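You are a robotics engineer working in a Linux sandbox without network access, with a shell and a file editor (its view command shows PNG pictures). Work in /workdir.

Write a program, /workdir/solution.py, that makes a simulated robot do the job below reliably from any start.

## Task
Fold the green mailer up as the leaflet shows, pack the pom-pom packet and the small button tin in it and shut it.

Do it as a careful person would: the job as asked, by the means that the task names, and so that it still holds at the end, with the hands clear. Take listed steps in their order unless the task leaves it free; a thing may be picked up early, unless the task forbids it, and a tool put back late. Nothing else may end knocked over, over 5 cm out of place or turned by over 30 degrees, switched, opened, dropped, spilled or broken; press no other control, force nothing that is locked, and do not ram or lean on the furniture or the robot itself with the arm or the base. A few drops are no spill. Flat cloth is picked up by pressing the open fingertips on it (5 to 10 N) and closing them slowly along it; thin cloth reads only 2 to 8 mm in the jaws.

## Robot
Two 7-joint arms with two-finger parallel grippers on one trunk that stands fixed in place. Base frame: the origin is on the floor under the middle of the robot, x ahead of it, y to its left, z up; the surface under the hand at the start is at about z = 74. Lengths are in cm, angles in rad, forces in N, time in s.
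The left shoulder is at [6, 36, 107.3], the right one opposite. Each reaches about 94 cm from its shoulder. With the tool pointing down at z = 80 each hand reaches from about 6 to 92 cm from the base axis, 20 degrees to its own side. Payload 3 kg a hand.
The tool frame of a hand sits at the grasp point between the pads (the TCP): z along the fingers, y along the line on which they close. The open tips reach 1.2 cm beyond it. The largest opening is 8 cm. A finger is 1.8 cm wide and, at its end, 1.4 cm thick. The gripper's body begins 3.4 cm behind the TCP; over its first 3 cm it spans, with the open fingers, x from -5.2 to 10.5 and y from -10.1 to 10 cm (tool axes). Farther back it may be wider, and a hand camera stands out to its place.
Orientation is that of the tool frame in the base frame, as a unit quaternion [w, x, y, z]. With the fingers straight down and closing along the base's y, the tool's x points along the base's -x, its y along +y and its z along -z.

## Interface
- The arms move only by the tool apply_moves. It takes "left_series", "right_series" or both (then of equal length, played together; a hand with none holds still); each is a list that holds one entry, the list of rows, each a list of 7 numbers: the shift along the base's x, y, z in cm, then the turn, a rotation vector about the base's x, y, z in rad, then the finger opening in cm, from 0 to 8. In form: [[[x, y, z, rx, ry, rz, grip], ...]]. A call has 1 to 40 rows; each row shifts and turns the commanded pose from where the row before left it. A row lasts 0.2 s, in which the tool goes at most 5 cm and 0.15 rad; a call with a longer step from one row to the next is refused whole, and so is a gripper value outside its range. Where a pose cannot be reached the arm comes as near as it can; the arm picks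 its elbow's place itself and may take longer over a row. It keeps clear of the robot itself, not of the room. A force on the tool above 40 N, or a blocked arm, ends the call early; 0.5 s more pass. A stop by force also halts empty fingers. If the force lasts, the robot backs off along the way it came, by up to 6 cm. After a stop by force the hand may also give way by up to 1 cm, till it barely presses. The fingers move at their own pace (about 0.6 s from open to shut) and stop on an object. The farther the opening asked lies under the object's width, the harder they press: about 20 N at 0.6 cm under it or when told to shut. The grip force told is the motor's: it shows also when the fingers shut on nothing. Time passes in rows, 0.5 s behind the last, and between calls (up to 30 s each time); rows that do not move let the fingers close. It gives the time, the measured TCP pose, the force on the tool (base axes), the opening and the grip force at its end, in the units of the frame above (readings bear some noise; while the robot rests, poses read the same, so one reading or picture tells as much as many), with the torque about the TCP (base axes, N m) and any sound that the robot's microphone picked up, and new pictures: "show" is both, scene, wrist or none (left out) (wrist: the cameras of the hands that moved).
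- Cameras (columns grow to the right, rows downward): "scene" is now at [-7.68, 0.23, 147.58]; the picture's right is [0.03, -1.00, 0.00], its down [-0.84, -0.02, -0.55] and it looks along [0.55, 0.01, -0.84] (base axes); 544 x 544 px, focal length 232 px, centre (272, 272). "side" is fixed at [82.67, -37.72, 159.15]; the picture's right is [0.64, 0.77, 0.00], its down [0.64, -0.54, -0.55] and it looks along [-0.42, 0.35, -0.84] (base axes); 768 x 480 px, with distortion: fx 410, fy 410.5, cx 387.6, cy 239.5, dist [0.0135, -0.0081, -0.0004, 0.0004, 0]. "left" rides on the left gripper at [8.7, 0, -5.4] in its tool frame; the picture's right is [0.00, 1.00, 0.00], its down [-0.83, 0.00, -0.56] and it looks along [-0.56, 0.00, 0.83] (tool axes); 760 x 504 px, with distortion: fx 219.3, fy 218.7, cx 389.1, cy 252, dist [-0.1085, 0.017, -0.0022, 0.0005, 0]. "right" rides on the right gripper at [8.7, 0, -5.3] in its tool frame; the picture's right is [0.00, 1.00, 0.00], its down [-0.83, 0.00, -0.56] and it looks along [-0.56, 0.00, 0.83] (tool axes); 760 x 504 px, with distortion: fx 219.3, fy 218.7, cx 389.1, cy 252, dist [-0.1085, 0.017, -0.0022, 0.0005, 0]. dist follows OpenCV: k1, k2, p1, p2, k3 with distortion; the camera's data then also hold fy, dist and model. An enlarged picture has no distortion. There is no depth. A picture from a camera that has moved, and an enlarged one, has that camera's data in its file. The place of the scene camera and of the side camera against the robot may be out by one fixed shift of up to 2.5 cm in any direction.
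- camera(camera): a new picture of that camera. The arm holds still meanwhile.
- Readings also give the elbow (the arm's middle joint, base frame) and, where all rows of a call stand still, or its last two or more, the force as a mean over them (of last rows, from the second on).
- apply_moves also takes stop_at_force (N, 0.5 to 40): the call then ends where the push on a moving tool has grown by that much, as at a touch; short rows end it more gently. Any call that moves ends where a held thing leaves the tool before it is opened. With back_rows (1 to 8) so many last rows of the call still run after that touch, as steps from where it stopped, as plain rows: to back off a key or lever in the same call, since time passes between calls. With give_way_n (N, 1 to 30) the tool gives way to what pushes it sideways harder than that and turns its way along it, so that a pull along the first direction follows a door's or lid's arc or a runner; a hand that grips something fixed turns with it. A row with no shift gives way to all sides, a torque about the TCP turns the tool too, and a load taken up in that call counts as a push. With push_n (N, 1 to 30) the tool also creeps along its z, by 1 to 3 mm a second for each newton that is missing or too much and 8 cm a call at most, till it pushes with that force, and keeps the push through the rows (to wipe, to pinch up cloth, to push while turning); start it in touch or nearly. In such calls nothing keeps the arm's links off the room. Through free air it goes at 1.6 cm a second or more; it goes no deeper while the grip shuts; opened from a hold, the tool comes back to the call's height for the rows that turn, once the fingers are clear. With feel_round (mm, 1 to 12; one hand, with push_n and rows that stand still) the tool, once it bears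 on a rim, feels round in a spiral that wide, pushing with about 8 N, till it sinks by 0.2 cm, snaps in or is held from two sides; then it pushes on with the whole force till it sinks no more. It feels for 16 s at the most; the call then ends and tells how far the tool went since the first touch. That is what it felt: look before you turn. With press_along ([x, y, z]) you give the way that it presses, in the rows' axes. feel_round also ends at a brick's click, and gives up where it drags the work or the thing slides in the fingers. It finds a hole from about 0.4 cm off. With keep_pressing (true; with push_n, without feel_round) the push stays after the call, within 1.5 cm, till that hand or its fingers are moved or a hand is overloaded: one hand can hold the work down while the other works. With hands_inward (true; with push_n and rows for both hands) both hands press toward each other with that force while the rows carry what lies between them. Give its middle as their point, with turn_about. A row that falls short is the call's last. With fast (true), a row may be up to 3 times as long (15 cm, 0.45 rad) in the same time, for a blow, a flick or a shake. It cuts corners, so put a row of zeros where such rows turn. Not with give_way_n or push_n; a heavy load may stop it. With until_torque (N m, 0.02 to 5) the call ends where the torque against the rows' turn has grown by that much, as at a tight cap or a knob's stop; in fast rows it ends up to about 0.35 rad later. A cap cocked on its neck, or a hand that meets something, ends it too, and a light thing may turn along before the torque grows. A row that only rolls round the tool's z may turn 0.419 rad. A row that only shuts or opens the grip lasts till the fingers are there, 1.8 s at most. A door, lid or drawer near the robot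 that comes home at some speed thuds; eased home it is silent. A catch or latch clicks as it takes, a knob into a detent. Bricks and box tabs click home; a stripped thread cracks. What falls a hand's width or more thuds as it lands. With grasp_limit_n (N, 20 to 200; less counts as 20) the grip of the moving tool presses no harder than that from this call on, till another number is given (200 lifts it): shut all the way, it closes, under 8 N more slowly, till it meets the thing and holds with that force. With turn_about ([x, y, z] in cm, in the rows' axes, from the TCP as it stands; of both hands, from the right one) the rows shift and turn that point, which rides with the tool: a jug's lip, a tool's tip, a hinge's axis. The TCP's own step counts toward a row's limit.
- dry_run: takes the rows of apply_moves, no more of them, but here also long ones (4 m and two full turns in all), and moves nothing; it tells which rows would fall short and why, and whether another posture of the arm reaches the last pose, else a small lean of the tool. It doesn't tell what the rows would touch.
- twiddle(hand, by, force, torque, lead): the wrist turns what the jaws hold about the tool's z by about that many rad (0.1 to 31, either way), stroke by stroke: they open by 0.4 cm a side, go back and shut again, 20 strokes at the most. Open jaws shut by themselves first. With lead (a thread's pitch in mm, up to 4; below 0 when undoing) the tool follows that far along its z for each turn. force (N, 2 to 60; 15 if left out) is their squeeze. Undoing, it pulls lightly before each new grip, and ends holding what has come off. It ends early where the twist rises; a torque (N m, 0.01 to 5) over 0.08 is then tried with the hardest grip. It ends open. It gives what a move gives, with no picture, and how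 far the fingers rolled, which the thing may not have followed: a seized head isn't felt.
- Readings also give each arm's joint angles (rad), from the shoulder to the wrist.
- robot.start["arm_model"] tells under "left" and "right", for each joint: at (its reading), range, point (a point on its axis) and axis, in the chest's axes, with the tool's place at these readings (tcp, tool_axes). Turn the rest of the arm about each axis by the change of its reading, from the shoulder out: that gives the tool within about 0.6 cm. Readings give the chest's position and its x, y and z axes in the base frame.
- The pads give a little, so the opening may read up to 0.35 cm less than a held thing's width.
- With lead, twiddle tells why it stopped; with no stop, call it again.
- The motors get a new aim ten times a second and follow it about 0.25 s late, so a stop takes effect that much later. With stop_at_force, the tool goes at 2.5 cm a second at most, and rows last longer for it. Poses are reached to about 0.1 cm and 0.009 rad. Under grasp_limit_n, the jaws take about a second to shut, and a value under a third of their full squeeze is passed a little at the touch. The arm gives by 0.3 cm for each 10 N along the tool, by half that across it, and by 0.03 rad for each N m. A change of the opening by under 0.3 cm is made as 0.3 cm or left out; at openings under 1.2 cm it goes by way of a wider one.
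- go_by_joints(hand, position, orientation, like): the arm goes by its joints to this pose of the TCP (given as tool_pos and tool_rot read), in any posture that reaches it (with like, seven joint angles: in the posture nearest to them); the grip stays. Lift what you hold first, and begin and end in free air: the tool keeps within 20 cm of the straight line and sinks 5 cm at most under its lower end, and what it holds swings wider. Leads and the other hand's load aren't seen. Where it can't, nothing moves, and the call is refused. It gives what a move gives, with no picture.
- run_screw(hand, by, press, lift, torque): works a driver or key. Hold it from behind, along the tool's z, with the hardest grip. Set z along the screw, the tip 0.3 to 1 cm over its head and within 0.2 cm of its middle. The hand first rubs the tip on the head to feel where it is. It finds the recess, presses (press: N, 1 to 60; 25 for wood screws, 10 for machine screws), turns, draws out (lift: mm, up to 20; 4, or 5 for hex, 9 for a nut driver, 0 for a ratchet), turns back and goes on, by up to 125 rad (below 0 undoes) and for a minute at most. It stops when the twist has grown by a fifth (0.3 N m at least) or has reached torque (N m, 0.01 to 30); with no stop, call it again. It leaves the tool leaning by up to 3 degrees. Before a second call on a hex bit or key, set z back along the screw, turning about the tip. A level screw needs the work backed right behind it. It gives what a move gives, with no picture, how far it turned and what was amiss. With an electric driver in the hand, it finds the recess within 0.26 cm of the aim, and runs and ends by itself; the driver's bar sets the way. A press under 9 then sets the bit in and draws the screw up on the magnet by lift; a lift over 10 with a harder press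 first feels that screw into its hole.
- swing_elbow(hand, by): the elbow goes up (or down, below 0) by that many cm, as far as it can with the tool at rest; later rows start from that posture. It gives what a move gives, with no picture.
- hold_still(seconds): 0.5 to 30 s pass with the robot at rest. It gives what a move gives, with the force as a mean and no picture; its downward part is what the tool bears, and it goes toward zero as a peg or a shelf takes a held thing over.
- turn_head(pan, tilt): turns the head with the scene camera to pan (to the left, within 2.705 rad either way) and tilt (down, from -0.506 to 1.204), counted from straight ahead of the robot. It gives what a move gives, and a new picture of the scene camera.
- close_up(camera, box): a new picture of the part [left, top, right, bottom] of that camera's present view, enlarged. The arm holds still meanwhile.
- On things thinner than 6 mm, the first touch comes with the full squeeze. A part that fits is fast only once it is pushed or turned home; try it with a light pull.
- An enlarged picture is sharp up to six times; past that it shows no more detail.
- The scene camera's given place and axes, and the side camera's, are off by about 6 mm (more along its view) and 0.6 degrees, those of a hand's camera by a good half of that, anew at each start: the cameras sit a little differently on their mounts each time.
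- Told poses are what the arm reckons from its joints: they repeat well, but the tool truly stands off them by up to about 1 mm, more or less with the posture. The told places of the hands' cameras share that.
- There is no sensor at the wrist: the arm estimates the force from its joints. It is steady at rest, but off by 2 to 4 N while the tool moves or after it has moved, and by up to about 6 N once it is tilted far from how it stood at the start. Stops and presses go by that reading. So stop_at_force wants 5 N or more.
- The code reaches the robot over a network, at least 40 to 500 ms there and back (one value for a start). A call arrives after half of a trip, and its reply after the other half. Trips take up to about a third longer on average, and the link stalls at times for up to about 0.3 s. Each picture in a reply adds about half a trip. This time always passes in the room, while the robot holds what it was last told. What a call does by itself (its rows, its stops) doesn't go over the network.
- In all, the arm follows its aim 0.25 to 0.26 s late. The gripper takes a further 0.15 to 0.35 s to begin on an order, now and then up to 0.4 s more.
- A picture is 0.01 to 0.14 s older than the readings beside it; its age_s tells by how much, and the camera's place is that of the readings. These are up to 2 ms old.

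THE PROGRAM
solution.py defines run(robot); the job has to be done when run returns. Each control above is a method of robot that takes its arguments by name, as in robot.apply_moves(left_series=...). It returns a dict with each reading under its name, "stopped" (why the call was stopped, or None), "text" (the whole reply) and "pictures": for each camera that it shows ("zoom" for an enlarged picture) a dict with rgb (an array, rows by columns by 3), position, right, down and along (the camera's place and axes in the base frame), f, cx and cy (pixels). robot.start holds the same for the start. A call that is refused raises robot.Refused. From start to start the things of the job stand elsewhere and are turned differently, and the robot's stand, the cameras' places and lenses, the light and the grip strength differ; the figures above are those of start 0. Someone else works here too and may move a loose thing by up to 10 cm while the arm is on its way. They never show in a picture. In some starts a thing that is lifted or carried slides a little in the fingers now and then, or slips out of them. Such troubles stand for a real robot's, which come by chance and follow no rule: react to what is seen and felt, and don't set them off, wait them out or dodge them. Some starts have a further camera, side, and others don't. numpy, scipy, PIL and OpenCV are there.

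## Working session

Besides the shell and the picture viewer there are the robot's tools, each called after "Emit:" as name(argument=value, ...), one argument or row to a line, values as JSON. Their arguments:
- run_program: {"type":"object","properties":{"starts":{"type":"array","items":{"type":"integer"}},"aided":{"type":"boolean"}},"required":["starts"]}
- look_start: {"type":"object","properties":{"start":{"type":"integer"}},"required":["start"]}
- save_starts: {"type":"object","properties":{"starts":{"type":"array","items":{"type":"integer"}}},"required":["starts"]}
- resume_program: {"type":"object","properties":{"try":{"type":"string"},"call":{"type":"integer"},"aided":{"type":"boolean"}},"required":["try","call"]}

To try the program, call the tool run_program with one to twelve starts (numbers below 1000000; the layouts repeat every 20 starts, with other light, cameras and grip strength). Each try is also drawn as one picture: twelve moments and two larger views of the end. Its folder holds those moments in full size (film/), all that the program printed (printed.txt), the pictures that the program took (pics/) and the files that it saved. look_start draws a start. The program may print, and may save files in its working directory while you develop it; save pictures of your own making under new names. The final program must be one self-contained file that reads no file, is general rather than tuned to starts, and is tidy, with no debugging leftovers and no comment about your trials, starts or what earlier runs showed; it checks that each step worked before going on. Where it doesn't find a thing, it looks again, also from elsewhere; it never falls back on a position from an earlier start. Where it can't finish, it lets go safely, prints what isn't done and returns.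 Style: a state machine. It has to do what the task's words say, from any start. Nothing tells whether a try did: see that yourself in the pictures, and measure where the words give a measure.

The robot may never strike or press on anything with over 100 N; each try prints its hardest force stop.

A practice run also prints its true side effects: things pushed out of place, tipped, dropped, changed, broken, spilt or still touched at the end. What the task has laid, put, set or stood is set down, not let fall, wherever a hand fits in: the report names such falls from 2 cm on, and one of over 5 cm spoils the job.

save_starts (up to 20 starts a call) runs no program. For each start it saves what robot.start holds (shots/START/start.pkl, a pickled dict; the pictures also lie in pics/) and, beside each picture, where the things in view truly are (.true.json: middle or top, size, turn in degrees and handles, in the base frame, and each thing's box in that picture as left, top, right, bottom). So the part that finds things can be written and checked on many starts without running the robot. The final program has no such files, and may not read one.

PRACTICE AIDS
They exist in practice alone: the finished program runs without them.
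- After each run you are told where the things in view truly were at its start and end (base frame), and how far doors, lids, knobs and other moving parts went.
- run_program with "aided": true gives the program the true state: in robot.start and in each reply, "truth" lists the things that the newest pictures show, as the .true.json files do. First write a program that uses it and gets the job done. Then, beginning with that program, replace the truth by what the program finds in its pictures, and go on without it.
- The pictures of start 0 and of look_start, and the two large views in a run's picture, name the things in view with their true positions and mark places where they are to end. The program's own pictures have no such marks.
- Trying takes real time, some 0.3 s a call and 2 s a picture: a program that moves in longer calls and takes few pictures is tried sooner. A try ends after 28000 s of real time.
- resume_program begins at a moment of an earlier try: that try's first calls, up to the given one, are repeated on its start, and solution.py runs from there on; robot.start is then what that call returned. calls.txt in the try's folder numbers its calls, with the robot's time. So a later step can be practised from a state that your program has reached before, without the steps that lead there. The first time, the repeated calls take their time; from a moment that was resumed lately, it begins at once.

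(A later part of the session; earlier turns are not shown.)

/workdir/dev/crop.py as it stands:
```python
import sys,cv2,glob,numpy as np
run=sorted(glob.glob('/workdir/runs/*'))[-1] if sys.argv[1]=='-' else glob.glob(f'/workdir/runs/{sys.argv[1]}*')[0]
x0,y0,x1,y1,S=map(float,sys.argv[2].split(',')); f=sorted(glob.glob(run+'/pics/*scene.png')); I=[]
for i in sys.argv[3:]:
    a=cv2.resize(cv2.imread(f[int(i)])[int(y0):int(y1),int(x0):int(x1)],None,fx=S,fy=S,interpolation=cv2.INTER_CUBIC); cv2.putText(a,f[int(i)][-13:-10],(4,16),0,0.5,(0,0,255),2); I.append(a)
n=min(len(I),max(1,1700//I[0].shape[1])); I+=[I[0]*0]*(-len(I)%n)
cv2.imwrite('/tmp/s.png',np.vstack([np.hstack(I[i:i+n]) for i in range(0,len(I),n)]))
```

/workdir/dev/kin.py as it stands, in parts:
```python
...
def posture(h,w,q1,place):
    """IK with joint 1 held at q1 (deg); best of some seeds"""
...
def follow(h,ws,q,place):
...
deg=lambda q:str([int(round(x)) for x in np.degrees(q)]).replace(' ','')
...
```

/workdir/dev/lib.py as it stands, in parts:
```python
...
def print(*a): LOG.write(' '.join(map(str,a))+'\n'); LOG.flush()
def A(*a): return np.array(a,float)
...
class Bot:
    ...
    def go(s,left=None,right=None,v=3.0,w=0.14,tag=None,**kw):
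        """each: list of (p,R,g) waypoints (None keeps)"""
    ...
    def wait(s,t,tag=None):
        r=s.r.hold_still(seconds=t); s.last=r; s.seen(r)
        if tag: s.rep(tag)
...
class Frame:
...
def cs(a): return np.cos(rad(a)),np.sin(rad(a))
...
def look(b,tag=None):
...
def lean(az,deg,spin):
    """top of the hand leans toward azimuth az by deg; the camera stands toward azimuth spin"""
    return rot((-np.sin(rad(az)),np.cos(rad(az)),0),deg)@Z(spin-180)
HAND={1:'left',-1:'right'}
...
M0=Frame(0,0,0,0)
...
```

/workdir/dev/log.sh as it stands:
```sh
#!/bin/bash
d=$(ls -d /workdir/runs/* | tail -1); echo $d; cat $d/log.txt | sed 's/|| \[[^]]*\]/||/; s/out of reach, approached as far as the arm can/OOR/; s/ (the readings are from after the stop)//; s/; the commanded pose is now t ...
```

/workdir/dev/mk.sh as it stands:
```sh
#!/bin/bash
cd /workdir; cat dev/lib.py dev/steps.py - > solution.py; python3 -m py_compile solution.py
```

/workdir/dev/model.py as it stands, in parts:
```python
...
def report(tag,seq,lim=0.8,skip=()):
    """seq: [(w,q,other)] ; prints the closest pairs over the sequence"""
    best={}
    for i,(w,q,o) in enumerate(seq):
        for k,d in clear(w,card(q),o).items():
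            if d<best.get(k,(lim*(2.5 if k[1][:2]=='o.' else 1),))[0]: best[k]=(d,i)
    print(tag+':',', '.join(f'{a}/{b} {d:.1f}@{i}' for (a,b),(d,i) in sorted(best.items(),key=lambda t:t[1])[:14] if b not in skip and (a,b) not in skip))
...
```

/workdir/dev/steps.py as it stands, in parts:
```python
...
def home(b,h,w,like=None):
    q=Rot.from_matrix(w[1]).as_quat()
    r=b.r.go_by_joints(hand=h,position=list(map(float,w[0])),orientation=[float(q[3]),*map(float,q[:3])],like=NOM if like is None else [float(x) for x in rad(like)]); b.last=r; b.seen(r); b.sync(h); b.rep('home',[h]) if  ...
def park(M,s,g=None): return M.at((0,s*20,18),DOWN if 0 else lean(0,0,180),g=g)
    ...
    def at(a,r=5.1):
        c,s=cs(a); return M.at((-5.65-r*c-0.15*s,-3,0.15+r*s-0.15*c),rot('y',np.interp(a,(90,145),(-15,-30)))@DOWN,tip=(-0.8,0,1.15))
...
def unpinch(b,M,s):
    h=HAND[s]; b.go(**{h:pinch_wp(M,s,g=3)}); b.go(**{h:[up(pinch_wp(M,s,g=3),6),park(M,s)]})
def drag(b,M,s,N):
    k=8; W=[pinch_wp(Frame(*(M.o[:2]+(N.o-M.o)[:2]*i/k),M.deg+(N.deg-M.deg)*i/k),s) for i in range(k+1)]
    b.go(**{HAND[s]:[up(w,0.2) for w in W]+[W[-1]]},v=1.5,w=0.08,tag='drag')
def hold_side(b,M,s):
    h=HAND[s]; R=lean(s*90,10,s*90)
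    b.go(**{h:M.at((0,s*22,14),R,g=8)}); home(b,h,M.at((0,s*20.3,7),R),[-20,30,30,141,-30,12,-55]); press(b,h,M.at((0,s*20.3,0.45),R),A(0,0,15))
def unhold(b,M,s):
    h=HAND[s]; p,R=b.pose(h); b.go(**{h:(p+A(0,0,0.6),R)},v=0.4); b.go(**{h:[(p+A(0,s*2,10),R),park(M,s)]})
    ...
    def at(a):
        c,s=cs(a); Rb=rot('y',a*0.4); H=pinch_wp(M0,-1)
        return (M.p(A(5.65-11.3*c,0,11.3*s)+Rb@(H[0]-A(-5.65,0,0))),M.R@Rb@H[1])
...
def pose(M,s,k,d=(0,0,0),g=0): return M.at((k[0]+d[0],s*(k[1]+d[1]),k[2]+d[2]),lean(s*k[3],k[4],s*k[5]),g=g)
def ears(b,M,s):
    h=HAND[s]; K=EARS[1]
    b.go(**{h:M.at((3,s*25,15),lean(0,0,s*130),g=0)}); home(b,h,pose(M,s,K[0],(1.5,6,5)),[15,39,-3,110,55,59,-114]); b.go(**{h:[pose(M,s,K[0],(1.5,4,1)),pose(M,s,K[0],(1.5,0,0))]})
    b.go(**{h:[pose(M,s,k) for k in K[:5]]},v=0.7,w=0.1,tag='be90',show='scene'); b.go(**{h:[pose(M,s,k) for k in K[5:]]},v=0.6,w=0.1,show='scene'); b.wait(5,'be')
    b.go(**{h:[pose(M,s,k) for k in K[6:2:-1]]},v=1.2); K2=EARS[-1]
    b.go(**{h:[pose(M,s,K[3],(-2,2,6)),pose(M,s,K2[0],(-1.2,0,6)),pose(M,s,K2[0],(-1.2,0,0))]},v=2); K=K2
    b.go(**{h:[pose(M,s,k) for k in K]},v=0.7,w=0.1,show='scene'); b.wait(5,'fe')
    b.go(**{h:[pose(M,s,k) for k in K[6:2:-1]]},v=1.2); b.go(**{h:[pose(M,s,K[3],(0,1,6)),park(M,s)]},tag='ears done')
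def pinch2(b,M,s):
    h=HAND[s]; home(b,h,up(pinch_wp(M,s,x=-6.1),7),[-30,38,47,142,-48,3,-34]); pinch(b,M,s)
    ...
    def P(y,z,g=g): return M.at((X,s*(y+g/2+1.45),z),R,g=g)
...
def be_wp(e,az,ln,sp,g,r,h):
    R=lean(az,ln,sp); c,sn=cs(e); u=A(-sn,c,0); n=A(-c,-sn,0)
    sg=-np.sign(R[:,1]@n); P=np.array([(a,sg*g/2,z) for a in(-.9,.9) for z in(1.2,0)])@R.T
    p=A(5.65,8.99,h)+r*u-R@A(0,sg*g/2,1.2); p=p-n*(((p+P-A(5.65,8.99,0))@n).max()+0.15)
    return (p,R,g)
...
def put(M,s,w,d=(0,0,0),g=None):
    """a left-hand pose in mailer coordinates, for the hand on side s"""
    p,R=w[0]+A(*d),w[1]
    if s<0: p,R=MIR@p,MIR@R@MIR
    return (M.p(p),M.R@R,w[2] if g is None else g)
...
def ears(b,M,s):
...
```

```bash
cd /workdir; cat > /tmp/t.py <<'E'
from kin import *
exec(open('/workdir/dev/steps.py').read())
for BE in ([(0,88,36,92,8,4.5,3.4),(15,92,35,98,7.4,4.5,3.5),(30,100,33,106,6.6,4.4,3.6),(50,112,29,124,5.8,4.4,3.8),(70,130,23,146,4.6,4.4,3.9),(90,160,18,166,3.6,4.4,4.0),(110,180,18,180,3.2,4.4,4.1),(130,192,20,188,3.6,4.5,4.3),(145,198,23,192,4,4.6,4.5)],):
  W=[be_wp(*k) for k in BE]
  for k,w in zip(BE,W):
    report(f'e{k[0]} {w[0]}',[(w,dict(front=83,back=bk,lid=l,Lbe=k[0]),None) for bk,l in(((82,0),(94,3)) if 0<k[0]<60 else ((80,0),(87,3)))],lim=1.2,skip=[('tip+','Lbe'),('fin+','Lbe')])
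  for pl,q1 in (((49,0),-25),((49,0),0),((52,0),-25),((52,0),0)):
    q=posture('left',W[0],q1,pl); Q,m=follow('left',W,q,pl); print(pl,m,*[deg(q) for q in Q[::4]],deg(Q[-1]))
E
dev/py /tmp/t.py
```

```text
e0 [ 1.87 14.11  4.53]: 
e15 [ 1.01 13.64  4.7 ]: black/Lw 0.9@1, body2/Lw 0.9@1
e30 [ 0.43 12.75  4.79]: body2/Lw 0.6@1, fin-/Lfe 0.9@0, fb-/Lfe 1.0@0
e50 [-0.15 11.07  5.14]: body2/Lw 0.2@1, fin-/Lfe 1.0@0, fb-/Lfe 1.1@0, fin-/front 1.1@0, fb-/front 1.1@0, black/Lw 1.2@1
e70 [0.01 9.3  5.25]: 
e90 [0.46 7.73 5.2 ]: 
e110 [0.99 6.3  5.24]: grip/tuck 0.7@1, black/Lw 1.1@1, black/lid 1.1@1
e130 [1.67 4.69 5.38]: grip/tuck -0.1@1, black/lid 0.4@1, cam/front 0.4@0, grip/lid 1.1@1
e145 [2.41 3.54 5.52]: cam/front -0.4@0, grip/tuck -0.4@1, black/lid -0.1@1, body2/lid 0.3@1, body/lid 0.5@1, grip/lid 0.9@1, stalk/front 1.1@0
(49, 0) (0, 6, 1.8) [-25,35,45,137,50,15,-124] [-26,39,55,139,67,-4,-119] [-23,50,62,133,76,-29,-102] [5,43,44,120,98,-33,-84] [36,44,14,102,129,-33,-84] [45,46,4,96,137,-33,-85]
(49, 0) (0, 6, 1.6) [0,27,21,134,71,27,-136] [3,26,26,136,90,13,-131] [10,29,28,129,109,-3,-118] [25,36,20,116,124,-21,-103] [38,44,11,101,132,-33,-87] [46,46,3,96,138,-33,-86]
(52, 0) (23, 6, 0.0) [-25,38,44,133,41,16,-117] [-22,38,49,136,55,0,-107] [-3,34,39,133,70,-9,-85] [59,31,-18,132,57,2,-26] [86,45,-44,126,49,14,15] [91,50,-48,124,48,17,24]
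(52, 0) (28, 6, 0.0) [0,30,20,129,65,28,-132] [3,28,24,132,82,14,-124] [11,30,25,129,88,-2,-99] [59,32,-18,132,57,2,-26] [86,45,-44,126,49,14,15] [91,50,-48,124,48,17,24]
```

```bash
cd /workdir; python3 - <<'E'
s=open('dev/steps.py').read()
a=s.index('BE=['); e=s.index('\n',a)
s=s[:a]+"BE=[(0,88,36,92,8,4.5,3.4),(15,92,35,98,7.4,4.5,3.5),(30,100,33,106,6.6,4.4,3.6),(50,112,29,124,5.8,4.4,3.8),(70,130,22,146,4.6,4.4,3.9),(90,160,17,166,3.6,4.4,4.0),(110,180,18,178,3.0,4.5,4.1),(125,190,21,184,3.0,4.6,4.3),(138,194,24,188,3.0,4.7,4.5)]"+s[e:]
open('dev/steps.py','w').write(s)
E
dev/mk.sh <<'E'
def run(robot):
    b=Bot(robot); b.grip['left']=8; M=look(b,'start'); unhold(b,M,1); pinch2(b,M,-1); print(b.last['right_grip_force']); drag(b,M,-1,Frame(52,0,0)); unpinch(b,M,-1); M=look(b,'dragged'); b.joints=True
    hold_side(b,M,1); ears(b,M,-1); unhold(b,M,1); M=look(b,'r'); hold_side(b,M,-1); ears(b,M,1); unhold(b,M,-1); look(b,'ears')
E
```

```text
(no output)
```

Emit:
resume_program(
  try="028_start15",
  call=97,
  aided=true,
)

```text
start 15: the program ran to its end; ended at 333 s after 58 calls; force stops 0; side effects: none; picture: runs/029_start15/film.png
truly, at the start (base frame, cm): green mailer middle [48.0, -5.0, 74.1], turned -71.0 degrees; pom-pom packet middle [48.7, 37.9, 74.9], turned 66.0 degrees; green mailer inside top [48.4, -4.8, 74.3], turned -71.0 degrees; small button tin middle [53.1, -38.1, 74.9], turned -72.0 degrees; green mailer left lid wing middle [61.1, 10.7, 74.1], turned to 0.0 degrees (shut 90.0, open 0.0); end board middle [55.5, 50.3, 79.1], turned -90.0 degrees; green mailer right inner wall middle [54.4, -23.3, 74.1], turned to 0.0 degrees (shut 90.0, open 0.0); green mailer left back ear middle [52.5, 8.7, 74.1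], turned to 0.0 degrees (shut 90.0, open 0.0); green mailer right wall top middle [53.3, -20.1, 74.1], turned to 0.0 degrees (shut 90.0, open 0.0); green mailer right outer wall middle [52.1, -16.8, 74.1], turned to -0.0 degrees (shut 90.0, open 0.0); green mailer right front ear middle [43.6, -18.7, 74.1], turned to -0.0 degrees (shut 90.0, open 0.0); green mailer left inner wall middle [41.7, 13.4, 74.1], turned to 0.0 degrees (shut 90.0, open 0.0); green mailer left wall top middle [42.8, 10.1, 74.1], turned to 0.0 degrees (shut 90.0, open 0.0); green mailer right back ear middle [60.0, -13.0, 74.1], turned to 0.0 degrees (shut 90.0, open 0.0); green mailer left outer wall middle [43.9, 6.8, 74.1], turned to -0.0 degrees (shut 90.0, open 0.0); green mailer tuck flap middle [72.3, 3.5, 74.1], turned to -0.0 degrees (shut 90.0, open 0.0)
truly, at the end (base frame, cm): green mailer middle [55.7, -0.1, 74.2], turned -91.0 degrees; pom-pom packet middle [48.7, 37.9, 74.9], turned 66.0 degrees; green mailer inside top [56.1, -0.1, 74.3], turned -91.0 degrees; small button tin middle [53.1, -38.1, 74.9], turned -72.0 degrees; green mailer left front ear middle [50.0, 11.5, 77.2], turned to 1.4 degrees (shut 90.0, open 0.0); green mailer left outer wall middle [55.9, 12.4, 74.2], turned to 0.2 degrees (shut 90.0, open 0.0); green mailer left wall top middle [56.0, 15.9, 74.2], turned to 1.2 degrees (shut 90.0, open 0.0); green mailer left inner wall middle [56.1, 19.3, 74.3], turned to 0.8 degrees (shut 90.0, open 0.0); green mailer left back ear middle [60.1, 9.5, 77.7], turned to 74.2 degrees (shut 90.0, open 0.0); green mailer front wall middle [49.7, 0.0, 77.3], turned to 83.3 degrees (shut 90.0, open 0.0); green mailer right lid wing middle [63.7, -10.8, 85.7], turned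 to -0.0 degrees (shut 90.0, open 0.0); green mailer left lid wing middle [64.1, 10.3, 85.7], turned to 0.5 degrees (shut 90.0, open 0.0); green mailer right front ear middle [49.6, -11.5, 77.2], turned to 1.2 degrees (shut 90.0, open 0.0); green mailer right back ear middle [59.8, -9.9, 77.7], turned to 74.2 degrees (shut 90.0, open 0.0); green mailer right inner wall middle [55.4, -19.5, 74.2], turned to 0.1 degrees (shut 90.0, open 0.0); green mailer right wall top middle [55.5, -16.1, 74.1], turned to 0.0 degrees (shut 90.0, open 0.0)
truly, parts that move: green mailer left lid wing turns from 90 (shut) to 0 (open) degrees: 0 at the start, 0 to 0.6 on the way, 0.5 at the end; green mailer right inner wall turns from 90 (shut) to 0 (open) degrees: 0 at the start, 0 to 0.8 on the way, 0.1 at the end; green mailer left back ear turns from 90 (shut) to 0 (open) degrees: 0 at the start, -6.7 to 129 on the way, 74.2 at the end; green mailer right wall top turns from 90 (shut) to 0 (open) degrees: 0 at the start, -0.2 to 1.3 on the way, 0 at the end; green mailer right outer wall turns from 90 (shut) to 0 (open) degrees: -0 at the start, -0.6 to 0.4 on the way, -0.1 at the end; green mailer right front ear turns from 90 (shut) to 0 (open) degrees: -0 at the start, -16.3 to 1.5 on the way, 1.2 at the end; green mailer left inner wall turns from 90 (shut) to 0 (open) degrees: 0 at the start, 0 to 0.9 on the way, 0.8 at the end; green mailer left wall top turns from 90 (shut) to 0 (open) degrees: 0 at the start, -0.2 to 1.2 on the way, 1.2 at the end
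```

```bash
cd /workdir; dev/log.sh
```

```text
/workdir/runs/029_start15
<start> [48.73  0.  ] 0.3 || -90 0 Lbe=-1 Rbe=-1 Lfe=-4 Rfe=-4
[pinch] t=210 |r F=-2,-0,-0 g=0.27 || -90 0 lid=10 back=79 front=90 Rbe=-1 Lfe=-4 Rfe=-4
31.4
[drag] t=213 |r F=-0,1,1 g=0.27 || -90 0 lid=10 back=77 front=90 Rbe=-1 Lfe=-4 Rfe=-4
<dragged> [50.8  -0.17] -0.6 || -90 0 Lbe=-1 Rbe=-1 Lfe=-4 Rfe=-4
[home] t=222 |l F=0,0,1 lq=[-31,23,44,142,-19,19,-62] || -90 0 Lbe=-1 Rbe=-1 Lfe=-4 Rfe=-4
  press [-3.  2. 11.] [-1.  2. 11.] [-2.  2. 14.] moved [-0.07  0.02 -0.55]
[home] t=234 |r F=-1,-1,-1 rq=[-16,21,28,134,53,32,-125] || -90 0 Lbe=-1 Rbe=-1 Lfe=-4 Rfe=-4
[be30] t=238 |r F=2,-2,-1 rq=[-12,30,38,134,74,10,-126] || -91 1 back=94 Lbe=-1 Rbe=24 Lfe=-4 Rfe=-4
[be90] t=242 |r F=0,-0,-0 rq=[13,40,31,112,116,-27,-101] || -91 0 lid=9 back=87 front=80 Lbe=-1 Rbe=90 Rfe=-4
  NOTE None the right forearm leant on something, up to 9 N
[be] t=250 |l ERR=[0.17 0.02 0.53] 1d F=-1,1,14 |r F=-2,2,1 lq=[-19,32,29,139,-28,12,-56] rq=[45,45,1,97,136,-32,-88] || -91 0 lid=9 back=71 front=80 Lbe=-1 Rbe=128 Lfe=-4 Rfe=-4
[fe] t=265 |l ERR=[ 0.25 -0.01  0.53] 0d F=1,-1,13 |r F=-2,1,-1 lq=[-19,32,28,138,-28,11,-56] rq=[2,45,37,104,149,-30,-133] || -85 0 back=71 front=106 Lbe=-1 Rbe=74 Lfe=-4 Rfe=2 Rt=1 Ri=1
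  NOTE ears done right hand OOR: row 3 (row 3: joint 5, 6 at its end (1 is at the shoulder); short by 2.2 cm and 0.017 rad)
[ears done] t=268 |r F=-2,0,-1 rq=[4,34,27,111,163,-32,-149] || -84 0 front=83 Lbe=-1 Rbe=74 Lfe=-4 Rfe=2 Rt=1 Ri=1
<r> [53.2   0.18] 5.6 || -84 0 front=83 Lbe=-1 Rbe=74 Lfe=-4 Rfe=2 Rt=1 Ri=1
  NOTE None right hand OOR: row 2 (row 2: joint 5, 6 at its end (1 is at the shoulder); short by 1.3 cm and 0.14 rad)
[home] t=280 |r F=0,2,-0 rq=[-31,29,43,134,-22,25,-66] || -84 0 Lbe=-1 Rbe=74 Lfe=-4 Rfe=2 Rt=1 Ri=1
  press [-1. -1.  8.] [-3. -2. 13.] [-3. -2. 13.] moved [-0.11 -0.03 -0.63]
[home] t=293 |l F=-0,-0,0 lq=[-13,21,26,134,58,30,-125] || -84 0 Lbe=-1 Rbe=74 Lfe=-4 Rfe=1
[be30] t=297 |l F=0,2,-1 lq=[-9,31,36,132,81,8,-128] || -84 0 back=92 Lbe=24 Rbe=74 Lfe=-4 Rfe=1
[be90] t=300 |l F=-0,2,-2 lq=[14,42,30,107,119,-30,-100] || -84 0 lid=9 back=85 front=83 Lbe=89 Lfe=-4 Rfe=1
[be] t=308 |l F=-1,0,0 |r ERR=[0.15 0.03 0.62] 1d F=-1,0,16 lq=[55,50,-16,88,163,-32,-107] rq=[-21,37,31,130,-30,18,-62] || -84 0 lid=9 back=74 front=83 Lbe=129 Rbe=74 Lfe=-4 Rfe=1
[fe] t=324 |l F=1,2,0 |r ERR=[0.26 0.07 0.62] 1d F=1,2,14 lq=[4,47,35,100,150,-31,-131] rq=[-21,37,31,130,-30,18,-61] || -91 0 back=74 front=104 Lbe=74 Rbe=74 Lfe=2 Rfe=1 Lt=1 Li=1
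  NOTE ears done left hand OOR: row 2 (row 2: joint 5, 6 at its end (1 is at the shoulder); short by 1.1 cm and 0.017 rad)
[ears done] t=327 |l F=0,-1,-0 lq=[6,37,25,107,163,-32,-144] || -91 0 front=83 Lbe=74 Rbe=74 Lfe=1 Rfe=1 Lt=1 Li=1
<ears> [55.72 -0.11] -1.1 || -91 0 front=83 Lbe=74 Rbe=74 Lfe=1 Rfe=1 Lt=1 Li=1
```

```bash
cd /workdir; ls runs/029_start15/pics/*scene.png | wc -l; ls runs/029_start15/pics/*scene.png | tail -14 | xargs -n1 basename | tr '\n' ' '; python3 dev/crop.py - 190,150,380,310,3 -12 -11 -10 -9 -8 -7; grep -n "fe\]\|be\]" runs/028_start15/log.txt
```

```text
13
124_scene.png 125_scene.png 136_scene.png 148_scene.png 149_scene.png 150_scene.png 154_scene.png 161_scene.png 174_scene.png 175_scene.png 176_scene.png 180_scene.png 186_scene.png 30:[be] t=219 |l ERR=[0.14 0.14 0.56] 0d F=-1,3,15 |r F=-1,-2,1 lq=[-18,30,28,143,-29,8,-54] rq=[48,34,-6,113,142,-9,-87] || [48.4, 1.2, 76.4] -90 9 Rw=85 back=70 front=86 Rbe=151 Lfe=-4 Rfe=-4 Lo=2 Ro=-6 Lt=4 Li=2
31:[fe] t=235 |l ERR=[0.19 0.17 0.56] 0d F=1,4,15 |r F=0,-2,-1 lq=[-19,30,28,143,-29,8,-54] rq=[41,23,0,138,51,11,-19] || [49.5, 1.3, 74.3] -87 1 Rw=48 back=79 front=74 Rbe=88 Lfe=-4 Rfe=154 Lo=1 Ro=-3 Rt=1
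38:[be] t=279 |l ERR=[-0.03  0.54  0.32] 1d F=-0,15,6 |r ERR=[ 0.29 -0.27  0.59] 1d F=-0,-6,14 lq=[49,33,-8,115,142,-8,-84] rq=[-17,30,26,143,-30,7,-53] || [50.0, -1.1, 74.9] -88 4 Lw=60 back=81 Lbe=116 Rbe=88 Lfe=-5 Rfe=89 Ro=4
39:[fe] t=296 |l F=1,1,-1 |r ERR=[0.21 0.07 0.6 ] 1d F=-0,2,13 lq=[44,23,-4,138,55,12,-20] rq=[-17,30,27,143,-30,7,-54] || [47.9, -1.2, 74.2] -82 0 Lw=16 back=71 front=67 Lbe=67 Lfe=-5 Rfe=89
```

View /tmp/s.png

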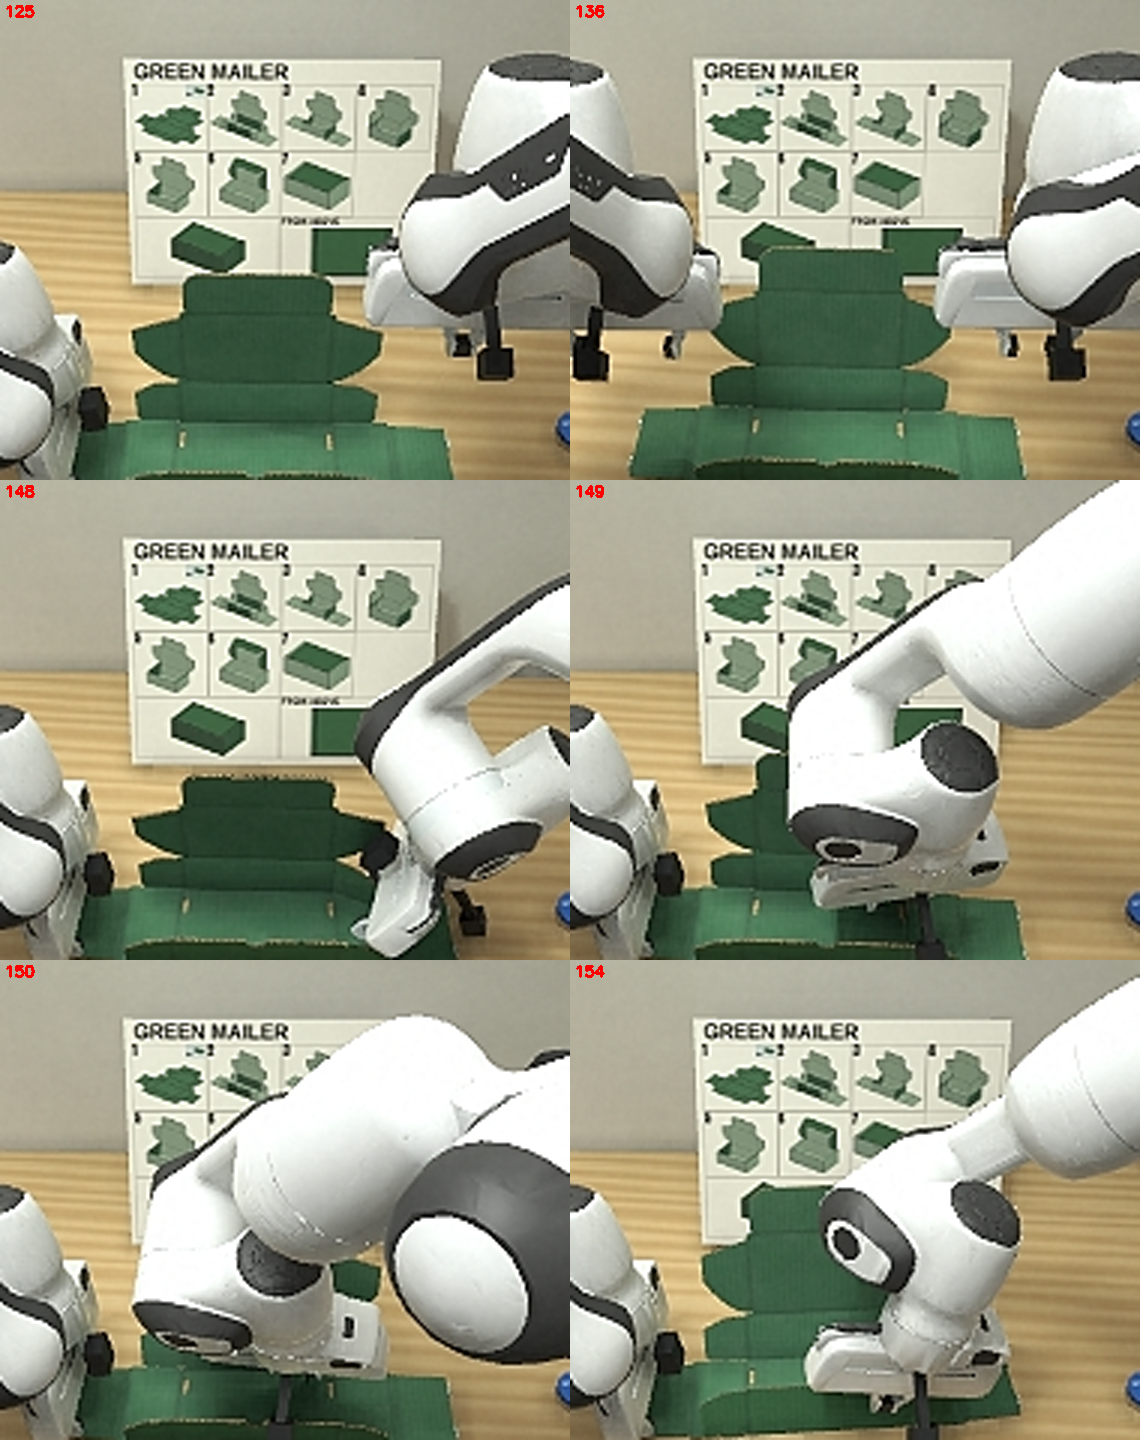

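```bash
cd /workdir; cat > /tmp/t.py <<'E'
from kin import *
exec(open('/workdir/dev/steps.py').read())
for BE in ([(0,86,35,92,8,4.5,3.2),(15,88,33,100,7.6,4.5,3.2),(30,90,29,116,6.8,4.5,3.3),(50,92,21,142,5.6,4.5,3.5),(70,100,12,164,4.4,4.5,3.6),(90,170,8,176,3.4,4.5,3.7),(110,205,13,180,3.0,4.6,3.9),(125,212,17,182,3.0,4.7,4.1),(135,214,19,184,3.0,4.7,4.2)],):
  W=[be_wp(*k) for k in BE]
  for k,w in zip(BE,W):
    report(f'e{k[0]} {w[0]}',[(w,dict(front=83,back=bk,lid=l,Lbe=k[0]),None) for bk,l in(((82,0),(93,3)) if 0<k[0]<60 else ((80,0),(86,3)))],lim=1.2,skip=[('tip+','Lbe'),('fin+','Lbe')])
  for pl,q1 in (((49,0),-15),((49,0),15),((52,0),-15),((52,0),15)):
    q=posture('left',W[0],q1,pl); Q,m=follow('left',W,q,pl); print(pl,m,*[deg(q) for q in Q[::5]],deg(Q[-1]))
E
dev/py /tmp/t.py
```

```text
e0 [ 1.9  14.11  4.42]: 
e15 [ 0.95 13.51  4.64]: black/Lw 0.6@1, body2/Lw 0.9@1
e30 [ 0.48 12.25  5.07]: black/Lw -0.0@1, body2/Lw 0.2@1, l7b/Lw 1.1@1
e50 [ 0.59 10.41  5.39]: black/Lw -0.9@1, body2/Lw -0.5@1, grip/tuck -0.2@1, l7b/Lw 0.0@1, l7/Lw 0.1@1, black/lid 0.4@1, body/Lw 0.6@1, grip/lid 1.2@1
e70 [0.84 8.91 5.18]: grip/tuck -0.5@1, black/Lw -0.1@1, l7b/Lw 0.2@1, black/lid 0.3@1, grip/lid 0.3@1, l7/Lw 0.7@1, l7b/lid 1.0@1, body2/Lw 1.1@1
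e90 [0.87 7.53 4.91]: grip/tuck -0.5@1, grip/lid -0.2@1, black/Lw 0.4@1, black/lid 0.5@1, l7b/lid 1.1@1
e110 [0.93 6.26 4.93]: grip/tuck -0.3@1, grip/lid -0.3@1, black/lid 0.8@1, black/Lw 1.0@1
e125 [1.22 5.15 5.03]: grip/tuck -0.3@1, grip/lid -0.2@1, black/lid 0.7@1, cam/front 1.0@0
e135 [1.62 4.49 5.09]: grip/tuck -0.3@1, grip/lid -0.3@1, black/lid 0.3@1, cam/front 0.5@0
(49, 0) (36, 4, 0.0) [-15,31,36,135,57,20,-127] [-1,26,29,137,59,14,-90] [26,24,7,136,42,13,-31] [66,30,-27,134,21,13,21] [83,38,-40,130,16,18,39]
(49, 0) (38, 4, 0.0) [15,26,6,133,73,32,-135] [24,24,5,135,72,23,-98] [40,25,-6,135,54,17,-39] [72,32,-32,134,32,15,13] [88,41,-44,129,27,19,31]
(52, 0) (40, 4, 0.0) [-15,34,34,131,50,21,-121] [0,29,27,133,52,16,-85] [26,27,5,132,39,16,-30] [62,32,-25,130,20,15,19] [78,40,-39,125,15,19,37]
(52, 0) (43, 4, 0.0) [15,29,5,128,70,34,-132] [24,26,2,131,68,25,-94] [41,27,-10,130,52,20,-39] [70,35,-32,129,33,18,10] [84,44,-44,124,28,21,28]
```

```bash
cd /workdir; python3 - <<'E'
s=open('dev/steps.py').read()
a=s.index('BE=['); 
s=s[:a]+'''BE=[(0,86,35,92,8,4.5,3.2),(15,90,34,98,7.6,4.5,3.3),(30,95,31,110,6.8,4.5,3.4),(50,102,25,134,5.8,4.5,3.6),(70,120,16,158,4.6,4.5,3.7),(90,180,12,174,3.4,4.5,3.8),(110,200,16,180,3.0,4.6,4.0),(125,207,19,182,3.0,4.7,4.2),(135,210,21,184,3.0,4.7,4.3)]
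FE=[(-7.6,14.4,2.2,150,10,175),(-6.2,14.3,2.2,150,10,175),(-4.9,14.0,2.4,140,10,175),(-3.5,13.3,2.9,120,8,175),(-2.2,11.6,3.4,100,8,175),(-1.5,9.6,3.6,100,8,175),(-1.6,7.8,3.8,100,10,175),(-2.2,6.5,3.9,100,12,175),(-2.7,6.0,3.9,100,12,175)]
def ears(b,M,s,back=True):
    h=HAND[s]; K=[be_wp(*k) for k in BE]; P=lambda w,d=(0,0,0),g=None: put(M,s,w,d,g)
    if back:
        b.go(**{h:M.at((3,s*25,15),lean(0,0,s*130),g=8)}); home(b,h,P(K[0],(2,6,5)),[0,32,19,125,43,33,-109]); b.go(**{h:[P(K[0],(2,4,1)),P(K[0],(2,0,0))]})
        b.go(**{h:[P(k) for k in K[:3]]},v=0.5,w=0.08,tag='be30')
        b.go(**{h:[P(k) for k in K[3:6]]},v=0.5,w=0.08,show='scene'); b.go(**{h:[P(k) for k in K[6:]]},v=0.6,w=0.1,show='scene'); b.wait(5,'be')
        b.go(**{h:[P(K[7]),P(K[6]),P(K[5],g=4),P(K[5],(-1,1,6),g=4)]},v=1.2)
    K=FE
    b.go(**{h:[pose(M,s,K[0],(-0.6,0,8)),pose(M,s,K[0],(-0.6,0,0))]},v=2)
    b.go(**{h:[pose(M,s,k) for k in K[:3]]},v=0.5,w=0.1,tag='fe20',show='scene')
    b.go(**{h:[pose(M,s,k) for k in K[3:]]},v=0.7,w=0.1,show='scene'); b.wait(5,'fe')
    b.go(**{h:[pose(M,s,k) for k in K[7:3:-1]]},v=1.2); b.go(**{h:[pose(M,s,K[4],(0,1,6)),park(M,s)]},tag='ears done')
'''
open('dev/steps.py','w').write(s)
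E
cat > /tmp/t.py <<'E'
from kin import *
exec(open('/workdir/dev/steps.py').read())
W=[be_wp(*k) for k in BE]
for pl,q1 in (((49,0),-15),((52,0),-15)):
    q=posture('left',W[0],q1,pl); Q,m=follow('left',W,q,pl); print(pl,m,*[deg(q) for q in Q[::5]],deg(Q[-1]))
for k,e in zip(FE,(0,5,22,45,75,100,125,145,152)):
    report(f'fe{e}',[(pose(M0,1,k),dict(front=f,back=82,Lbe=76,Lfe=e),None) for f in (82,90)],lim=1.0)
E
dev/py /tmp/t.py
dev/mk.sh <<'E'
def run(robot):
    b=Bot(robot); b.grip['left']=8; M=look(b,'start'); unhold(b,M,1); pinch2(b,M,-1); N=Frame(51.5,0,0); drag(b,M,-1,N); unpinch(b,N,-1); M=look(b,'dragged'); b.joints=True
    hold_side(b,M,1); ears(b,M,-1); unhold(b,M,1); M=look(b,'r'); hold_side(b,M,-1); ears(b,M,1); unhold(b,M,-1); look(b,'ears')
E
```

```text
(49, 0) (36, 4, 0.0) [-15,31,36,135,57,20,-127] [-6,28,36,138,68,8,-100] [22,25,14,138,56,4,-49] [76,33,-34,135,32,11,13] [90,43,-46,130,29,17,30]
(52, 0) (39, 6, 0.0) [-15,34,34,131,50,21,-121] [-4,30,32,134,60,10,-94] [23,27,10,134,50,7,-45] [71,35,-32,131,30,13,13] [85,44,-44,126,27,18,30]
fe0: fin-/Lfe 0.6@0, tip-/Lfe 0.6@0, tip+/Lfe 0.6@0, fin+/Lfe 0.7@0, fb-/Lfe 0.7@0
fe5: fin-/Lfe -0.4@0, tip-/Lfe -0.3@0, fb-/Lfe -0.2@0, tip+/Lfe -0.1@0, fin+/Lfe 0.2@0, body/front 0.8@0, body/Lfe 0.9@0, fb+/Lfe 0.9@0
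fe22: fin-/Lfe -0.6@0, tip-/Lfe -0.4@0, fb-/Lfe -0.2@0, tip+/Lfe -0.1@0, fin+/Lfe 0.3@0, body/front 0.9@0, body/Lfe 1.0@0, fb+/Lfe 1.0@0
fe45: fin-/Lfe -0.6@0, tip-/Lfe -0.4@0, fb-/Lfe 0.1@0, tip+/Lfe 0.5@0, fin+/Lfe 0.8@0
fe75: fin-/Lfe -0.3@0, tip-/Lfe -0.2@0, fb-/Lfe 0.6@0
fe100: fin-/Lfe -0.4@1, tip-/Lfe -0.2@1, fb-/Lfe 0.9@0
fe125: tip-/Lfe -0.4@1, fin-/Lfe -0.3@1, tip+/Lfe 0.7@1
fe145: tip-/Lfe -0.3@1, fin-/Lfe -0.2@1, tip+/Lfe 0.6@1, fin+/Lfe 0.8@1
fe152: tip-/Lfe -0.3@1, fin-/Lfe -0.1@1, tip+/Lfe 0.3@1, fin+/Lfe 0.5@1
```

```bash
cd /workdir; python3 - <<'E'
s=open('dev/steps.py').read()
a=s.index('FE=['); e=s.index('\n',a)
s=s[:a]+'''FE=[(-20,4.4,2.3),(0,4.3,2.3),(20,4.2,2.3),(40,4.1,2.4),(60,4.1,2.6),(80,4.1,2.8),(100,4.1,3.0),(120,4.1,3.2),(135,4.1,3.4),(145,4.1,3.5)]
def fe_wp(e,r,h):
    c,sn=cs(e); P=A(-5.65,8.99,h)+r*A(sn,c,0)-0.15*A(c,-sn,0); R=lean(90,36,180); t=np.interp(e,(85,95),(-0.8,0.8))
    return (P-R@A(t,4,1.2),R,8)'''+s[e:]
a=s.index('    K=FE')
s=s[:a]+'''    K=[fe_wp(*k) for k in FE]
    home(b,h,P(K[0],(0,2,9)),[-10,28,30,138,75,20,-45]); b.go(**{h:[P(K[0],(0,1,3)),P(K[0])]},v=2)
    b.go(**{h:[P(k) for k in K[:3]]},v=0.5,w=0.1,tag='fe20',show='scene')
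    b.go(**{h:[P(k) for k in K[3:]]},v=0.7,w=0.1,show='scene'); b.wait(5,'fe')
    b.go(**{h:[P(k) for k in K[8:4:-1]]},v=1.2); b.go(**{h:[P(K[5],(0,2,6)),park(M,s)]},tag='ears done')
'''
open('dev/steps.py','w').write(s)
E
cat > /tmp/t.py <<'E'
from kin import *
exec(open('/workdir/dev/steps.py').read())
W=[fe_wp(*k) for k in FE]
for pl,q1 in (((51,0),-30),((51,0),-10),((51,0),15),((51,0),40)):
    q=posture('left',W[0],q1,pl)
    if q is None: continue
    Q,m=follow('left',W,q,pl); print(pl,m,*[deg(q) for q in Q[::5]],deg(Q[-1]))
for k,w in zip(FE,W):
    report(f'fe{k[0]}',[(w,dict(front=f,back=82,Lbe=76,Lfe=max(0,k[0])),None) for f in (82,90)],lim=1.0)
E
dev/py /tmp/t.py
```

```text
(51, 0) (28, 4, 0.0) [-30,36,60,145,73,3,-52] [-17,34,48,136,61,9,-37] [-11,35,47,133,60,8,-32] [-11,35,47,133,60,8,-32]
(51, 0) (30, 4, 0.0) [-10,24,41,143,87,16,-58] [-5,29,36,135,73,16,-44] [0,30,37,132,71,14,-39] [0,30,37,132,71,14,-39]
(51, 0) (30, 4, 0.0) [15,19,16,143,92,26,-58] [17,24,15,134,82,25,-48] [20,26,16,130,81,23,-43] [20,26,16,130,81,23,-43]
(51, 0) (30, 4, 0.0) [40,19,-9,144,95,33,-58] [40,24,-10,133,88,34,-49] [43,25,-8,130,88,32,-44] [43,25,-8,130,88,32,-44]
fe-20: tip-/front 0.8@0, fin+/Lfe 0.8@0, tip+/Lfe 0.9@0
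fe0: tip+/Lfe -0.5@0, fin+/Lfe 0.1@1, tip-/front 0.5@1, fb+/Lfe 1.0@1
fe20: tip+/Lfe -0.3@0, fin+/Lfe 0.1@0, tip-/front 0.5@1, fb+/Lfe 0.9@0
fe40: tip+/Lfe -0.2@0, fin+/Lfe 0.3@0, tip-/front 0.9@1
fe60: tip+/Lfe -0.1@0, fin+/Lfe 0.7@0
fe80: tip+/Lfe -0.1@0
fe100: tip+/Lfe -0.0@1, fin+/Lbe 0.6@0, tip+/Lbe 0.6@0, fb+/Lbe 0.9@0
fe120: tip+/Lfe 0.0@1, body/Lbe 0.9@0, fin+/Lfe 1.0@1
fe135: tip+/Lfe -0.1@1, fin+/Lfe 0.8@1, body/Lbe 1.0@0
fe145: tip+/Lfe -0.0@1, fin+/Lfe 0.6@1, body/Lfe 0.9@1, fb+/Lfe 1.0@1, body/front 1.0@1
```

```bash
cd /workdir; sed -i 's/R=lean(90,36,180); t=/R=lean(90,38,180); t=/; s/\[-10,28,30,138,75,20,-45\]/[10,20,20,140,88,25,-55]/' dev/steps.py; dev/mk.sh <<'E'
def run(robot):
    b=Bot(robot); b.grip['left']=8; M=look(b,'start'); unhold(b,M,1); pinch2(b,M,-1); N=Frame(51.5,0,0); drag(b,M,-1,N); unpinch(b,N,-1); M=look(b,'dragged'); b.joints=True
    hold_side(b,M,1); ears(b,M,-1); unhold(b,M,1); M=look(b,'r'); hold_side(b,M,-1); ears(b,M,1); unhold(b,M,-1); look(b,'ears')
E
```

```text
(no output)
```

Emit:
resume_program(
  try="028_start15",
  call=97,
  aided=true,
)

```text
start 15: the program ran to its end; ended at 341 s after 60 calls; force stops 1, the hardest at 57 N; side effects: none; picture: runs/030_start15/film.png
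truly, at the start (base frame, cm): green mailer middle [48.0, -5.0, 74.1], turned -71.0 degrees; pom-pom packet middle [48.7, 37.9, 74.9], turned 66.0 degrees; green mailer inside top [48.4, -4.8, 74.3], turned -71.0 degrees; small button tin middle [53.1, -38.1, 74.9], turned -72.0 degrees; green mailer left lid wing middle [61.1, 10.7, 74.1], turned to 0.0 degrees (shut 90.0, open 0.0); end board middle [55.5, 50.3, 79.1], turned -90.0 degrees; green mailer right inner wall middle [54.4, -23.3, 74.1], turned to 0.0 degrees (shut 90.0, open 0.0); green mailer left back ear middle [52.5, 8.7, 74.1], turned to 0.0 degrees (shut 90.0, open 0.0); green mailer right wall top middle [53.3, -20.1, 74.1], turned to 0.0 degrees (shut 90.0, open 0.0); green mailer right outer wall middle [52.1, -16.8, 74.1], turned to -0.0 degrees (shut 90.0, open 0.0); green mailer right front ear middle [43.6, -18.7, 74.1], turned to -0.0 degrees (shut 90.0, open 0.0); green mailer left inner wall middle [41.7, 13.4, 74.1], turned to 0.0 degrees (shut 90.0, open 0.0); green mailer left wall top middle [42.8, 10.1, 74.1], turned to 0.0 degrees (shut 90.0, open 0.0); green mailer right back ear middle [60.0, -13.0, 74.1], turned to 0.0 degrees (shut 90.0, open 0.0); green mailer left outer wall middle [43.9, 6.8, 74.1], turned to -0.0 degrees (shut 90.0, open 0.0); green mailer tuck flap middle [72.3, 3.5, 74.1], turned to -0.0 degrees (shut 90.0, open 0.0)
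truly, at the end (base frame, cm): green mailer middle [55.8, -1.6, 74.2], turned -101.0 degrees; pom-pom packet middle [48.7, 37.9, 74.9], turned 66.0 degrees; green mailer inside top [56.2, -1.7, 74.3], turned -101.0 degrees; small button tin middle [53.1, -38.1, 74.9], turned -72.0 degrees; green mailer right lid wing middle [61.7, -13.5, 85.7], turned to -0.7 degrees (shut 90.0, open 0.0); green mailer left front ear middle [52.2, 10.8, 77.1], turned to 0.8 degrees (shut 90.0, open 0.0); green mailer right front ear middle [50.5, -10.1, 77.4], turned to 80.2 degrees (shut 90.0, open 0.0); green mailer right back ear middle [58.0, -11.9, 77.7], turned to 73.6 degrees (shut 90.0, open 0.0); green mailer right inner wall middle [52.1, -20.6, 74.1], turned to 0.0 degrees (shut 90.0, open 0.0); green mailer right wall top middle [52.7, -17.3, 74.2], turned to -0.0 degrees (shut 90.0, open 0.0); green mailer right outer wall middle [53.4, -13.9, 74.2], turned to 0.0 degrees (shut 90.0, open 0.0); green mailer left lid wing middle [65.8, 7.2, 85.7], turned to -0.6 degrees (shut 90.0, open 0.0); green mailer left inner wall middle [59.6, 17.4, 74.2], turned to 0.1 degrees (shut 90.0, open 0.0); green mailer tuck flap middle [64.7, -3.3, 93.9], turned to 1.3 degrees (shut 90.0, open 0.0); green mailer left wall top middle [58.9, 14.1, 74.2], turned to -0.1 degrees (shut 90.0, open 0.0); green mailer lid middle [63.7, -3.2, 85.7], turned to 8.4 degrees (shut 90.0, open 0.0)
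truly, parts that move: green mailer left lid wing turns from 90 (shut) to 0 (open) degrees: 0 at the start, -0.7 to 0.6 on the way, -0.6 at the end; green mailer right inner wall turns from 90 (shut) to 0 (open) degrees: 0 at the start, 0 to 2 on the way, 0 at the end; green mailer left back ear turns from 90 (shut) to 0 (open) degrees: 0 at the start, -1.3 to 127.8 on the way, 73.9 at the end; green mailer right wall top turns from 90 (shut) to 0 (open) degrees: 0 at the start, -0.1 to 1.4 on the way, -0 at the end; green mailer right outer wall turns from 90 (shut) to 0 (open) degrees: -0 at the start, -4.8 to 0.6 on the way, 0 at the end; green mailer right front ear turns from 90 (shut) to 0 (open) degrees: -0 at the start, -4.4 to 138 on the way, 80.2 at the end; green mailer left inner wall turns from 90 (shut) to 0 (open) degrees: 0 at the start, 0 to 0.2 on the way, 0.1 at the end; green mailer left wall top turns from 90 (shut) to 0 (open) degrees: 0 at the start, -0.2 to 0 on the way, -0.1 at the end
```

```bash
cd /workdir; dev/log.sh; tail -2 runs/030*/calls.txt
```

```text
/workdir/runs/030_start15
<start> [48.73  0.  ] 0.3 || -90 0 Lbe=-1 Rbe=-1 Lfe=-4 Rfe=-4
[pinch] t=210 |r F=-2,0,-0 g=0.27 || -90 0 lid=10 back=78 front=90 Rbe=-1 Lfe=-4 Rfe=-4
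[drag] t=213 |r F=-2,0,0 g=0.27 || -90 0 lid=10 back=76 front=90 Rbe=-1 Lfe=-4 Rfe=-4
<dragged> [51.5 -0.1] 0.0 || -90 0 Lbe=-1 Rbe=-1 Lfe=-4 Rfe=-4
[home] t=222 |l F=1,-0,1 lq=[-32,24,44,141,-20,19,-61] || -90 0 Lbe=-1 Rbe=-1 Lfe=-4 Rfe=-4
  press [-4. -0. 11.] [-1.  2. 11.] [-2. -0. 13.] moved [-0.08 -0.   -0.54]
[home] t=234 |r F=-0,-1,0 rq=[-12,22,23,131,50,34,-122] || -90 0 Lbe=-1 Rbe=-1 Lfe=-4 Rfe=-4
[be30] t=238 |r F=-0,-1,-1 rq=[-4,28,30,134,65,14,-112] || -90 0 back=93 Lbe=-1 Rbe=24 Lfe=-4 Rfe=-4
[be] t=250 |l ERR=[0.07 0.03 0.56] 0d F=-1,0,14 |r F=-1,2,1 lq=[-19,33,29,138,-28,12,-56] rq=[86,43,-44,126,27,18,28] || -90 0 Rw=-1 lid=8 back=76 front=83 Lbe=-1 Rbe=128 Lfe=-4 Rfe=-4
[home] t=255 |r F=0,1,-1 rq=[26,1,0,150,76,34,-41] || -90 0 Rw=-1 front=83 Lbe=-1 Rbe=74 Lfe=-4 Rfe=-4
[fe20] t=259 |r F=-1,-0,0 rq=[24,21,3,138,89,31,-56] || -90 0 Rw=-1 front=84 Lbe=-1 Rbe=74 Lfe=-4 Rfe=23
[fe] t=269 |l ERR=[0.09 0.04 0.56] 0d F=-0,0,14 |r F=-1,-1,-1 lq=[-19,33,29,138,-28,12,-56] rq=[28,25,6,129,86,28,-46] || -90 0 lid=8 back=76 front=74 Lbe=-1 Rbe=74 Lfe=-4 Rfe=138
[ears done] t=274 |r F=-1,1,0 rq=[28,1,-9,140,0,38,19] || -90 0 Lbe=-1 Rbe=74 Lfe=-4 Rfe=80
<r> [51.5 -0.1] 0.0 || -90 0 Lbe=-1 Rbe=74 Lfe=-4 Rfe=80
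[home] t=284 |r F=-1,0,-0 rq=[-32,24,44,142,-20,19,-61] || -90 0 Lbe=-1 Rbe=74 Lfe=-4 Rfe=80
  press [-4.  0. 11.] [-2.  1. 13.] moved [-0.06  0.03 -0.45]
[home] t=295 |l F=-0,-1,1 lq=[-11,22,23,132,51,34,-123] || -90 0 Lbe=-1 Rbe=74 Lfe=-4 Rfe=80
[be30] t=299 |l F=0,3,-1 lq=[-3,28,29,133,65,15,-111] || -90 1 back=92 Lbe=24 Rbe=74 Lfe=-4 Rfe=80
[be] t=311 |l F=-1,2,0 |r ERR=[ 0.11 -0.04  0.44] 0d F=-1,-0,12 lq=[85,43,-44,126,28,17,28] rq=[-20,33,29,138,-28,12,-56] || -90 0 lid=8 back=76 front=74 Lbe=128 Rbe=74 Lfe=-4 Rfe=80
[home] t=316 |l F=0,0,-2 lq=[28,1,-2,150,76,34,-41] || -90 0 front=74 Lbe=74 Rbe=74 Lfe=-4 Rfe=80
  STOP None stopped in row 6 (left hand): the force on the tool passed its limit at 57 N
[fe20] t=321 |l F=-2,-0,-1 lq=[23,21,4,138,89,32,-56] || -93 0 front=76 Lbe=74 Rbe=74 Lfe=3 Rfe=80
[fe] t=332 |l F=1,0,-1 |r F=-1,-0,3 lq=[27,25,6,129,86,29,-46] rq=[-20,33,30,138,-28,12,-56] || -101 0 back=74 front=84 Lbe=74 Rbe=74 Rfe=80
[ears done] t=336 |l F=1,-1,0 lq=[27,1,-8,139,1,39,18] || -101 0 back=74 front=84 Rbe=74 Lfe=1 Rfe=80
<ears> [55.79 -1.63] -11.1 || -101 0 tuck=1 lid=8 Rbe=74 Lfe=1 Rfe=80
156 340.6 s apply_moves
157 340.8 s camera
```

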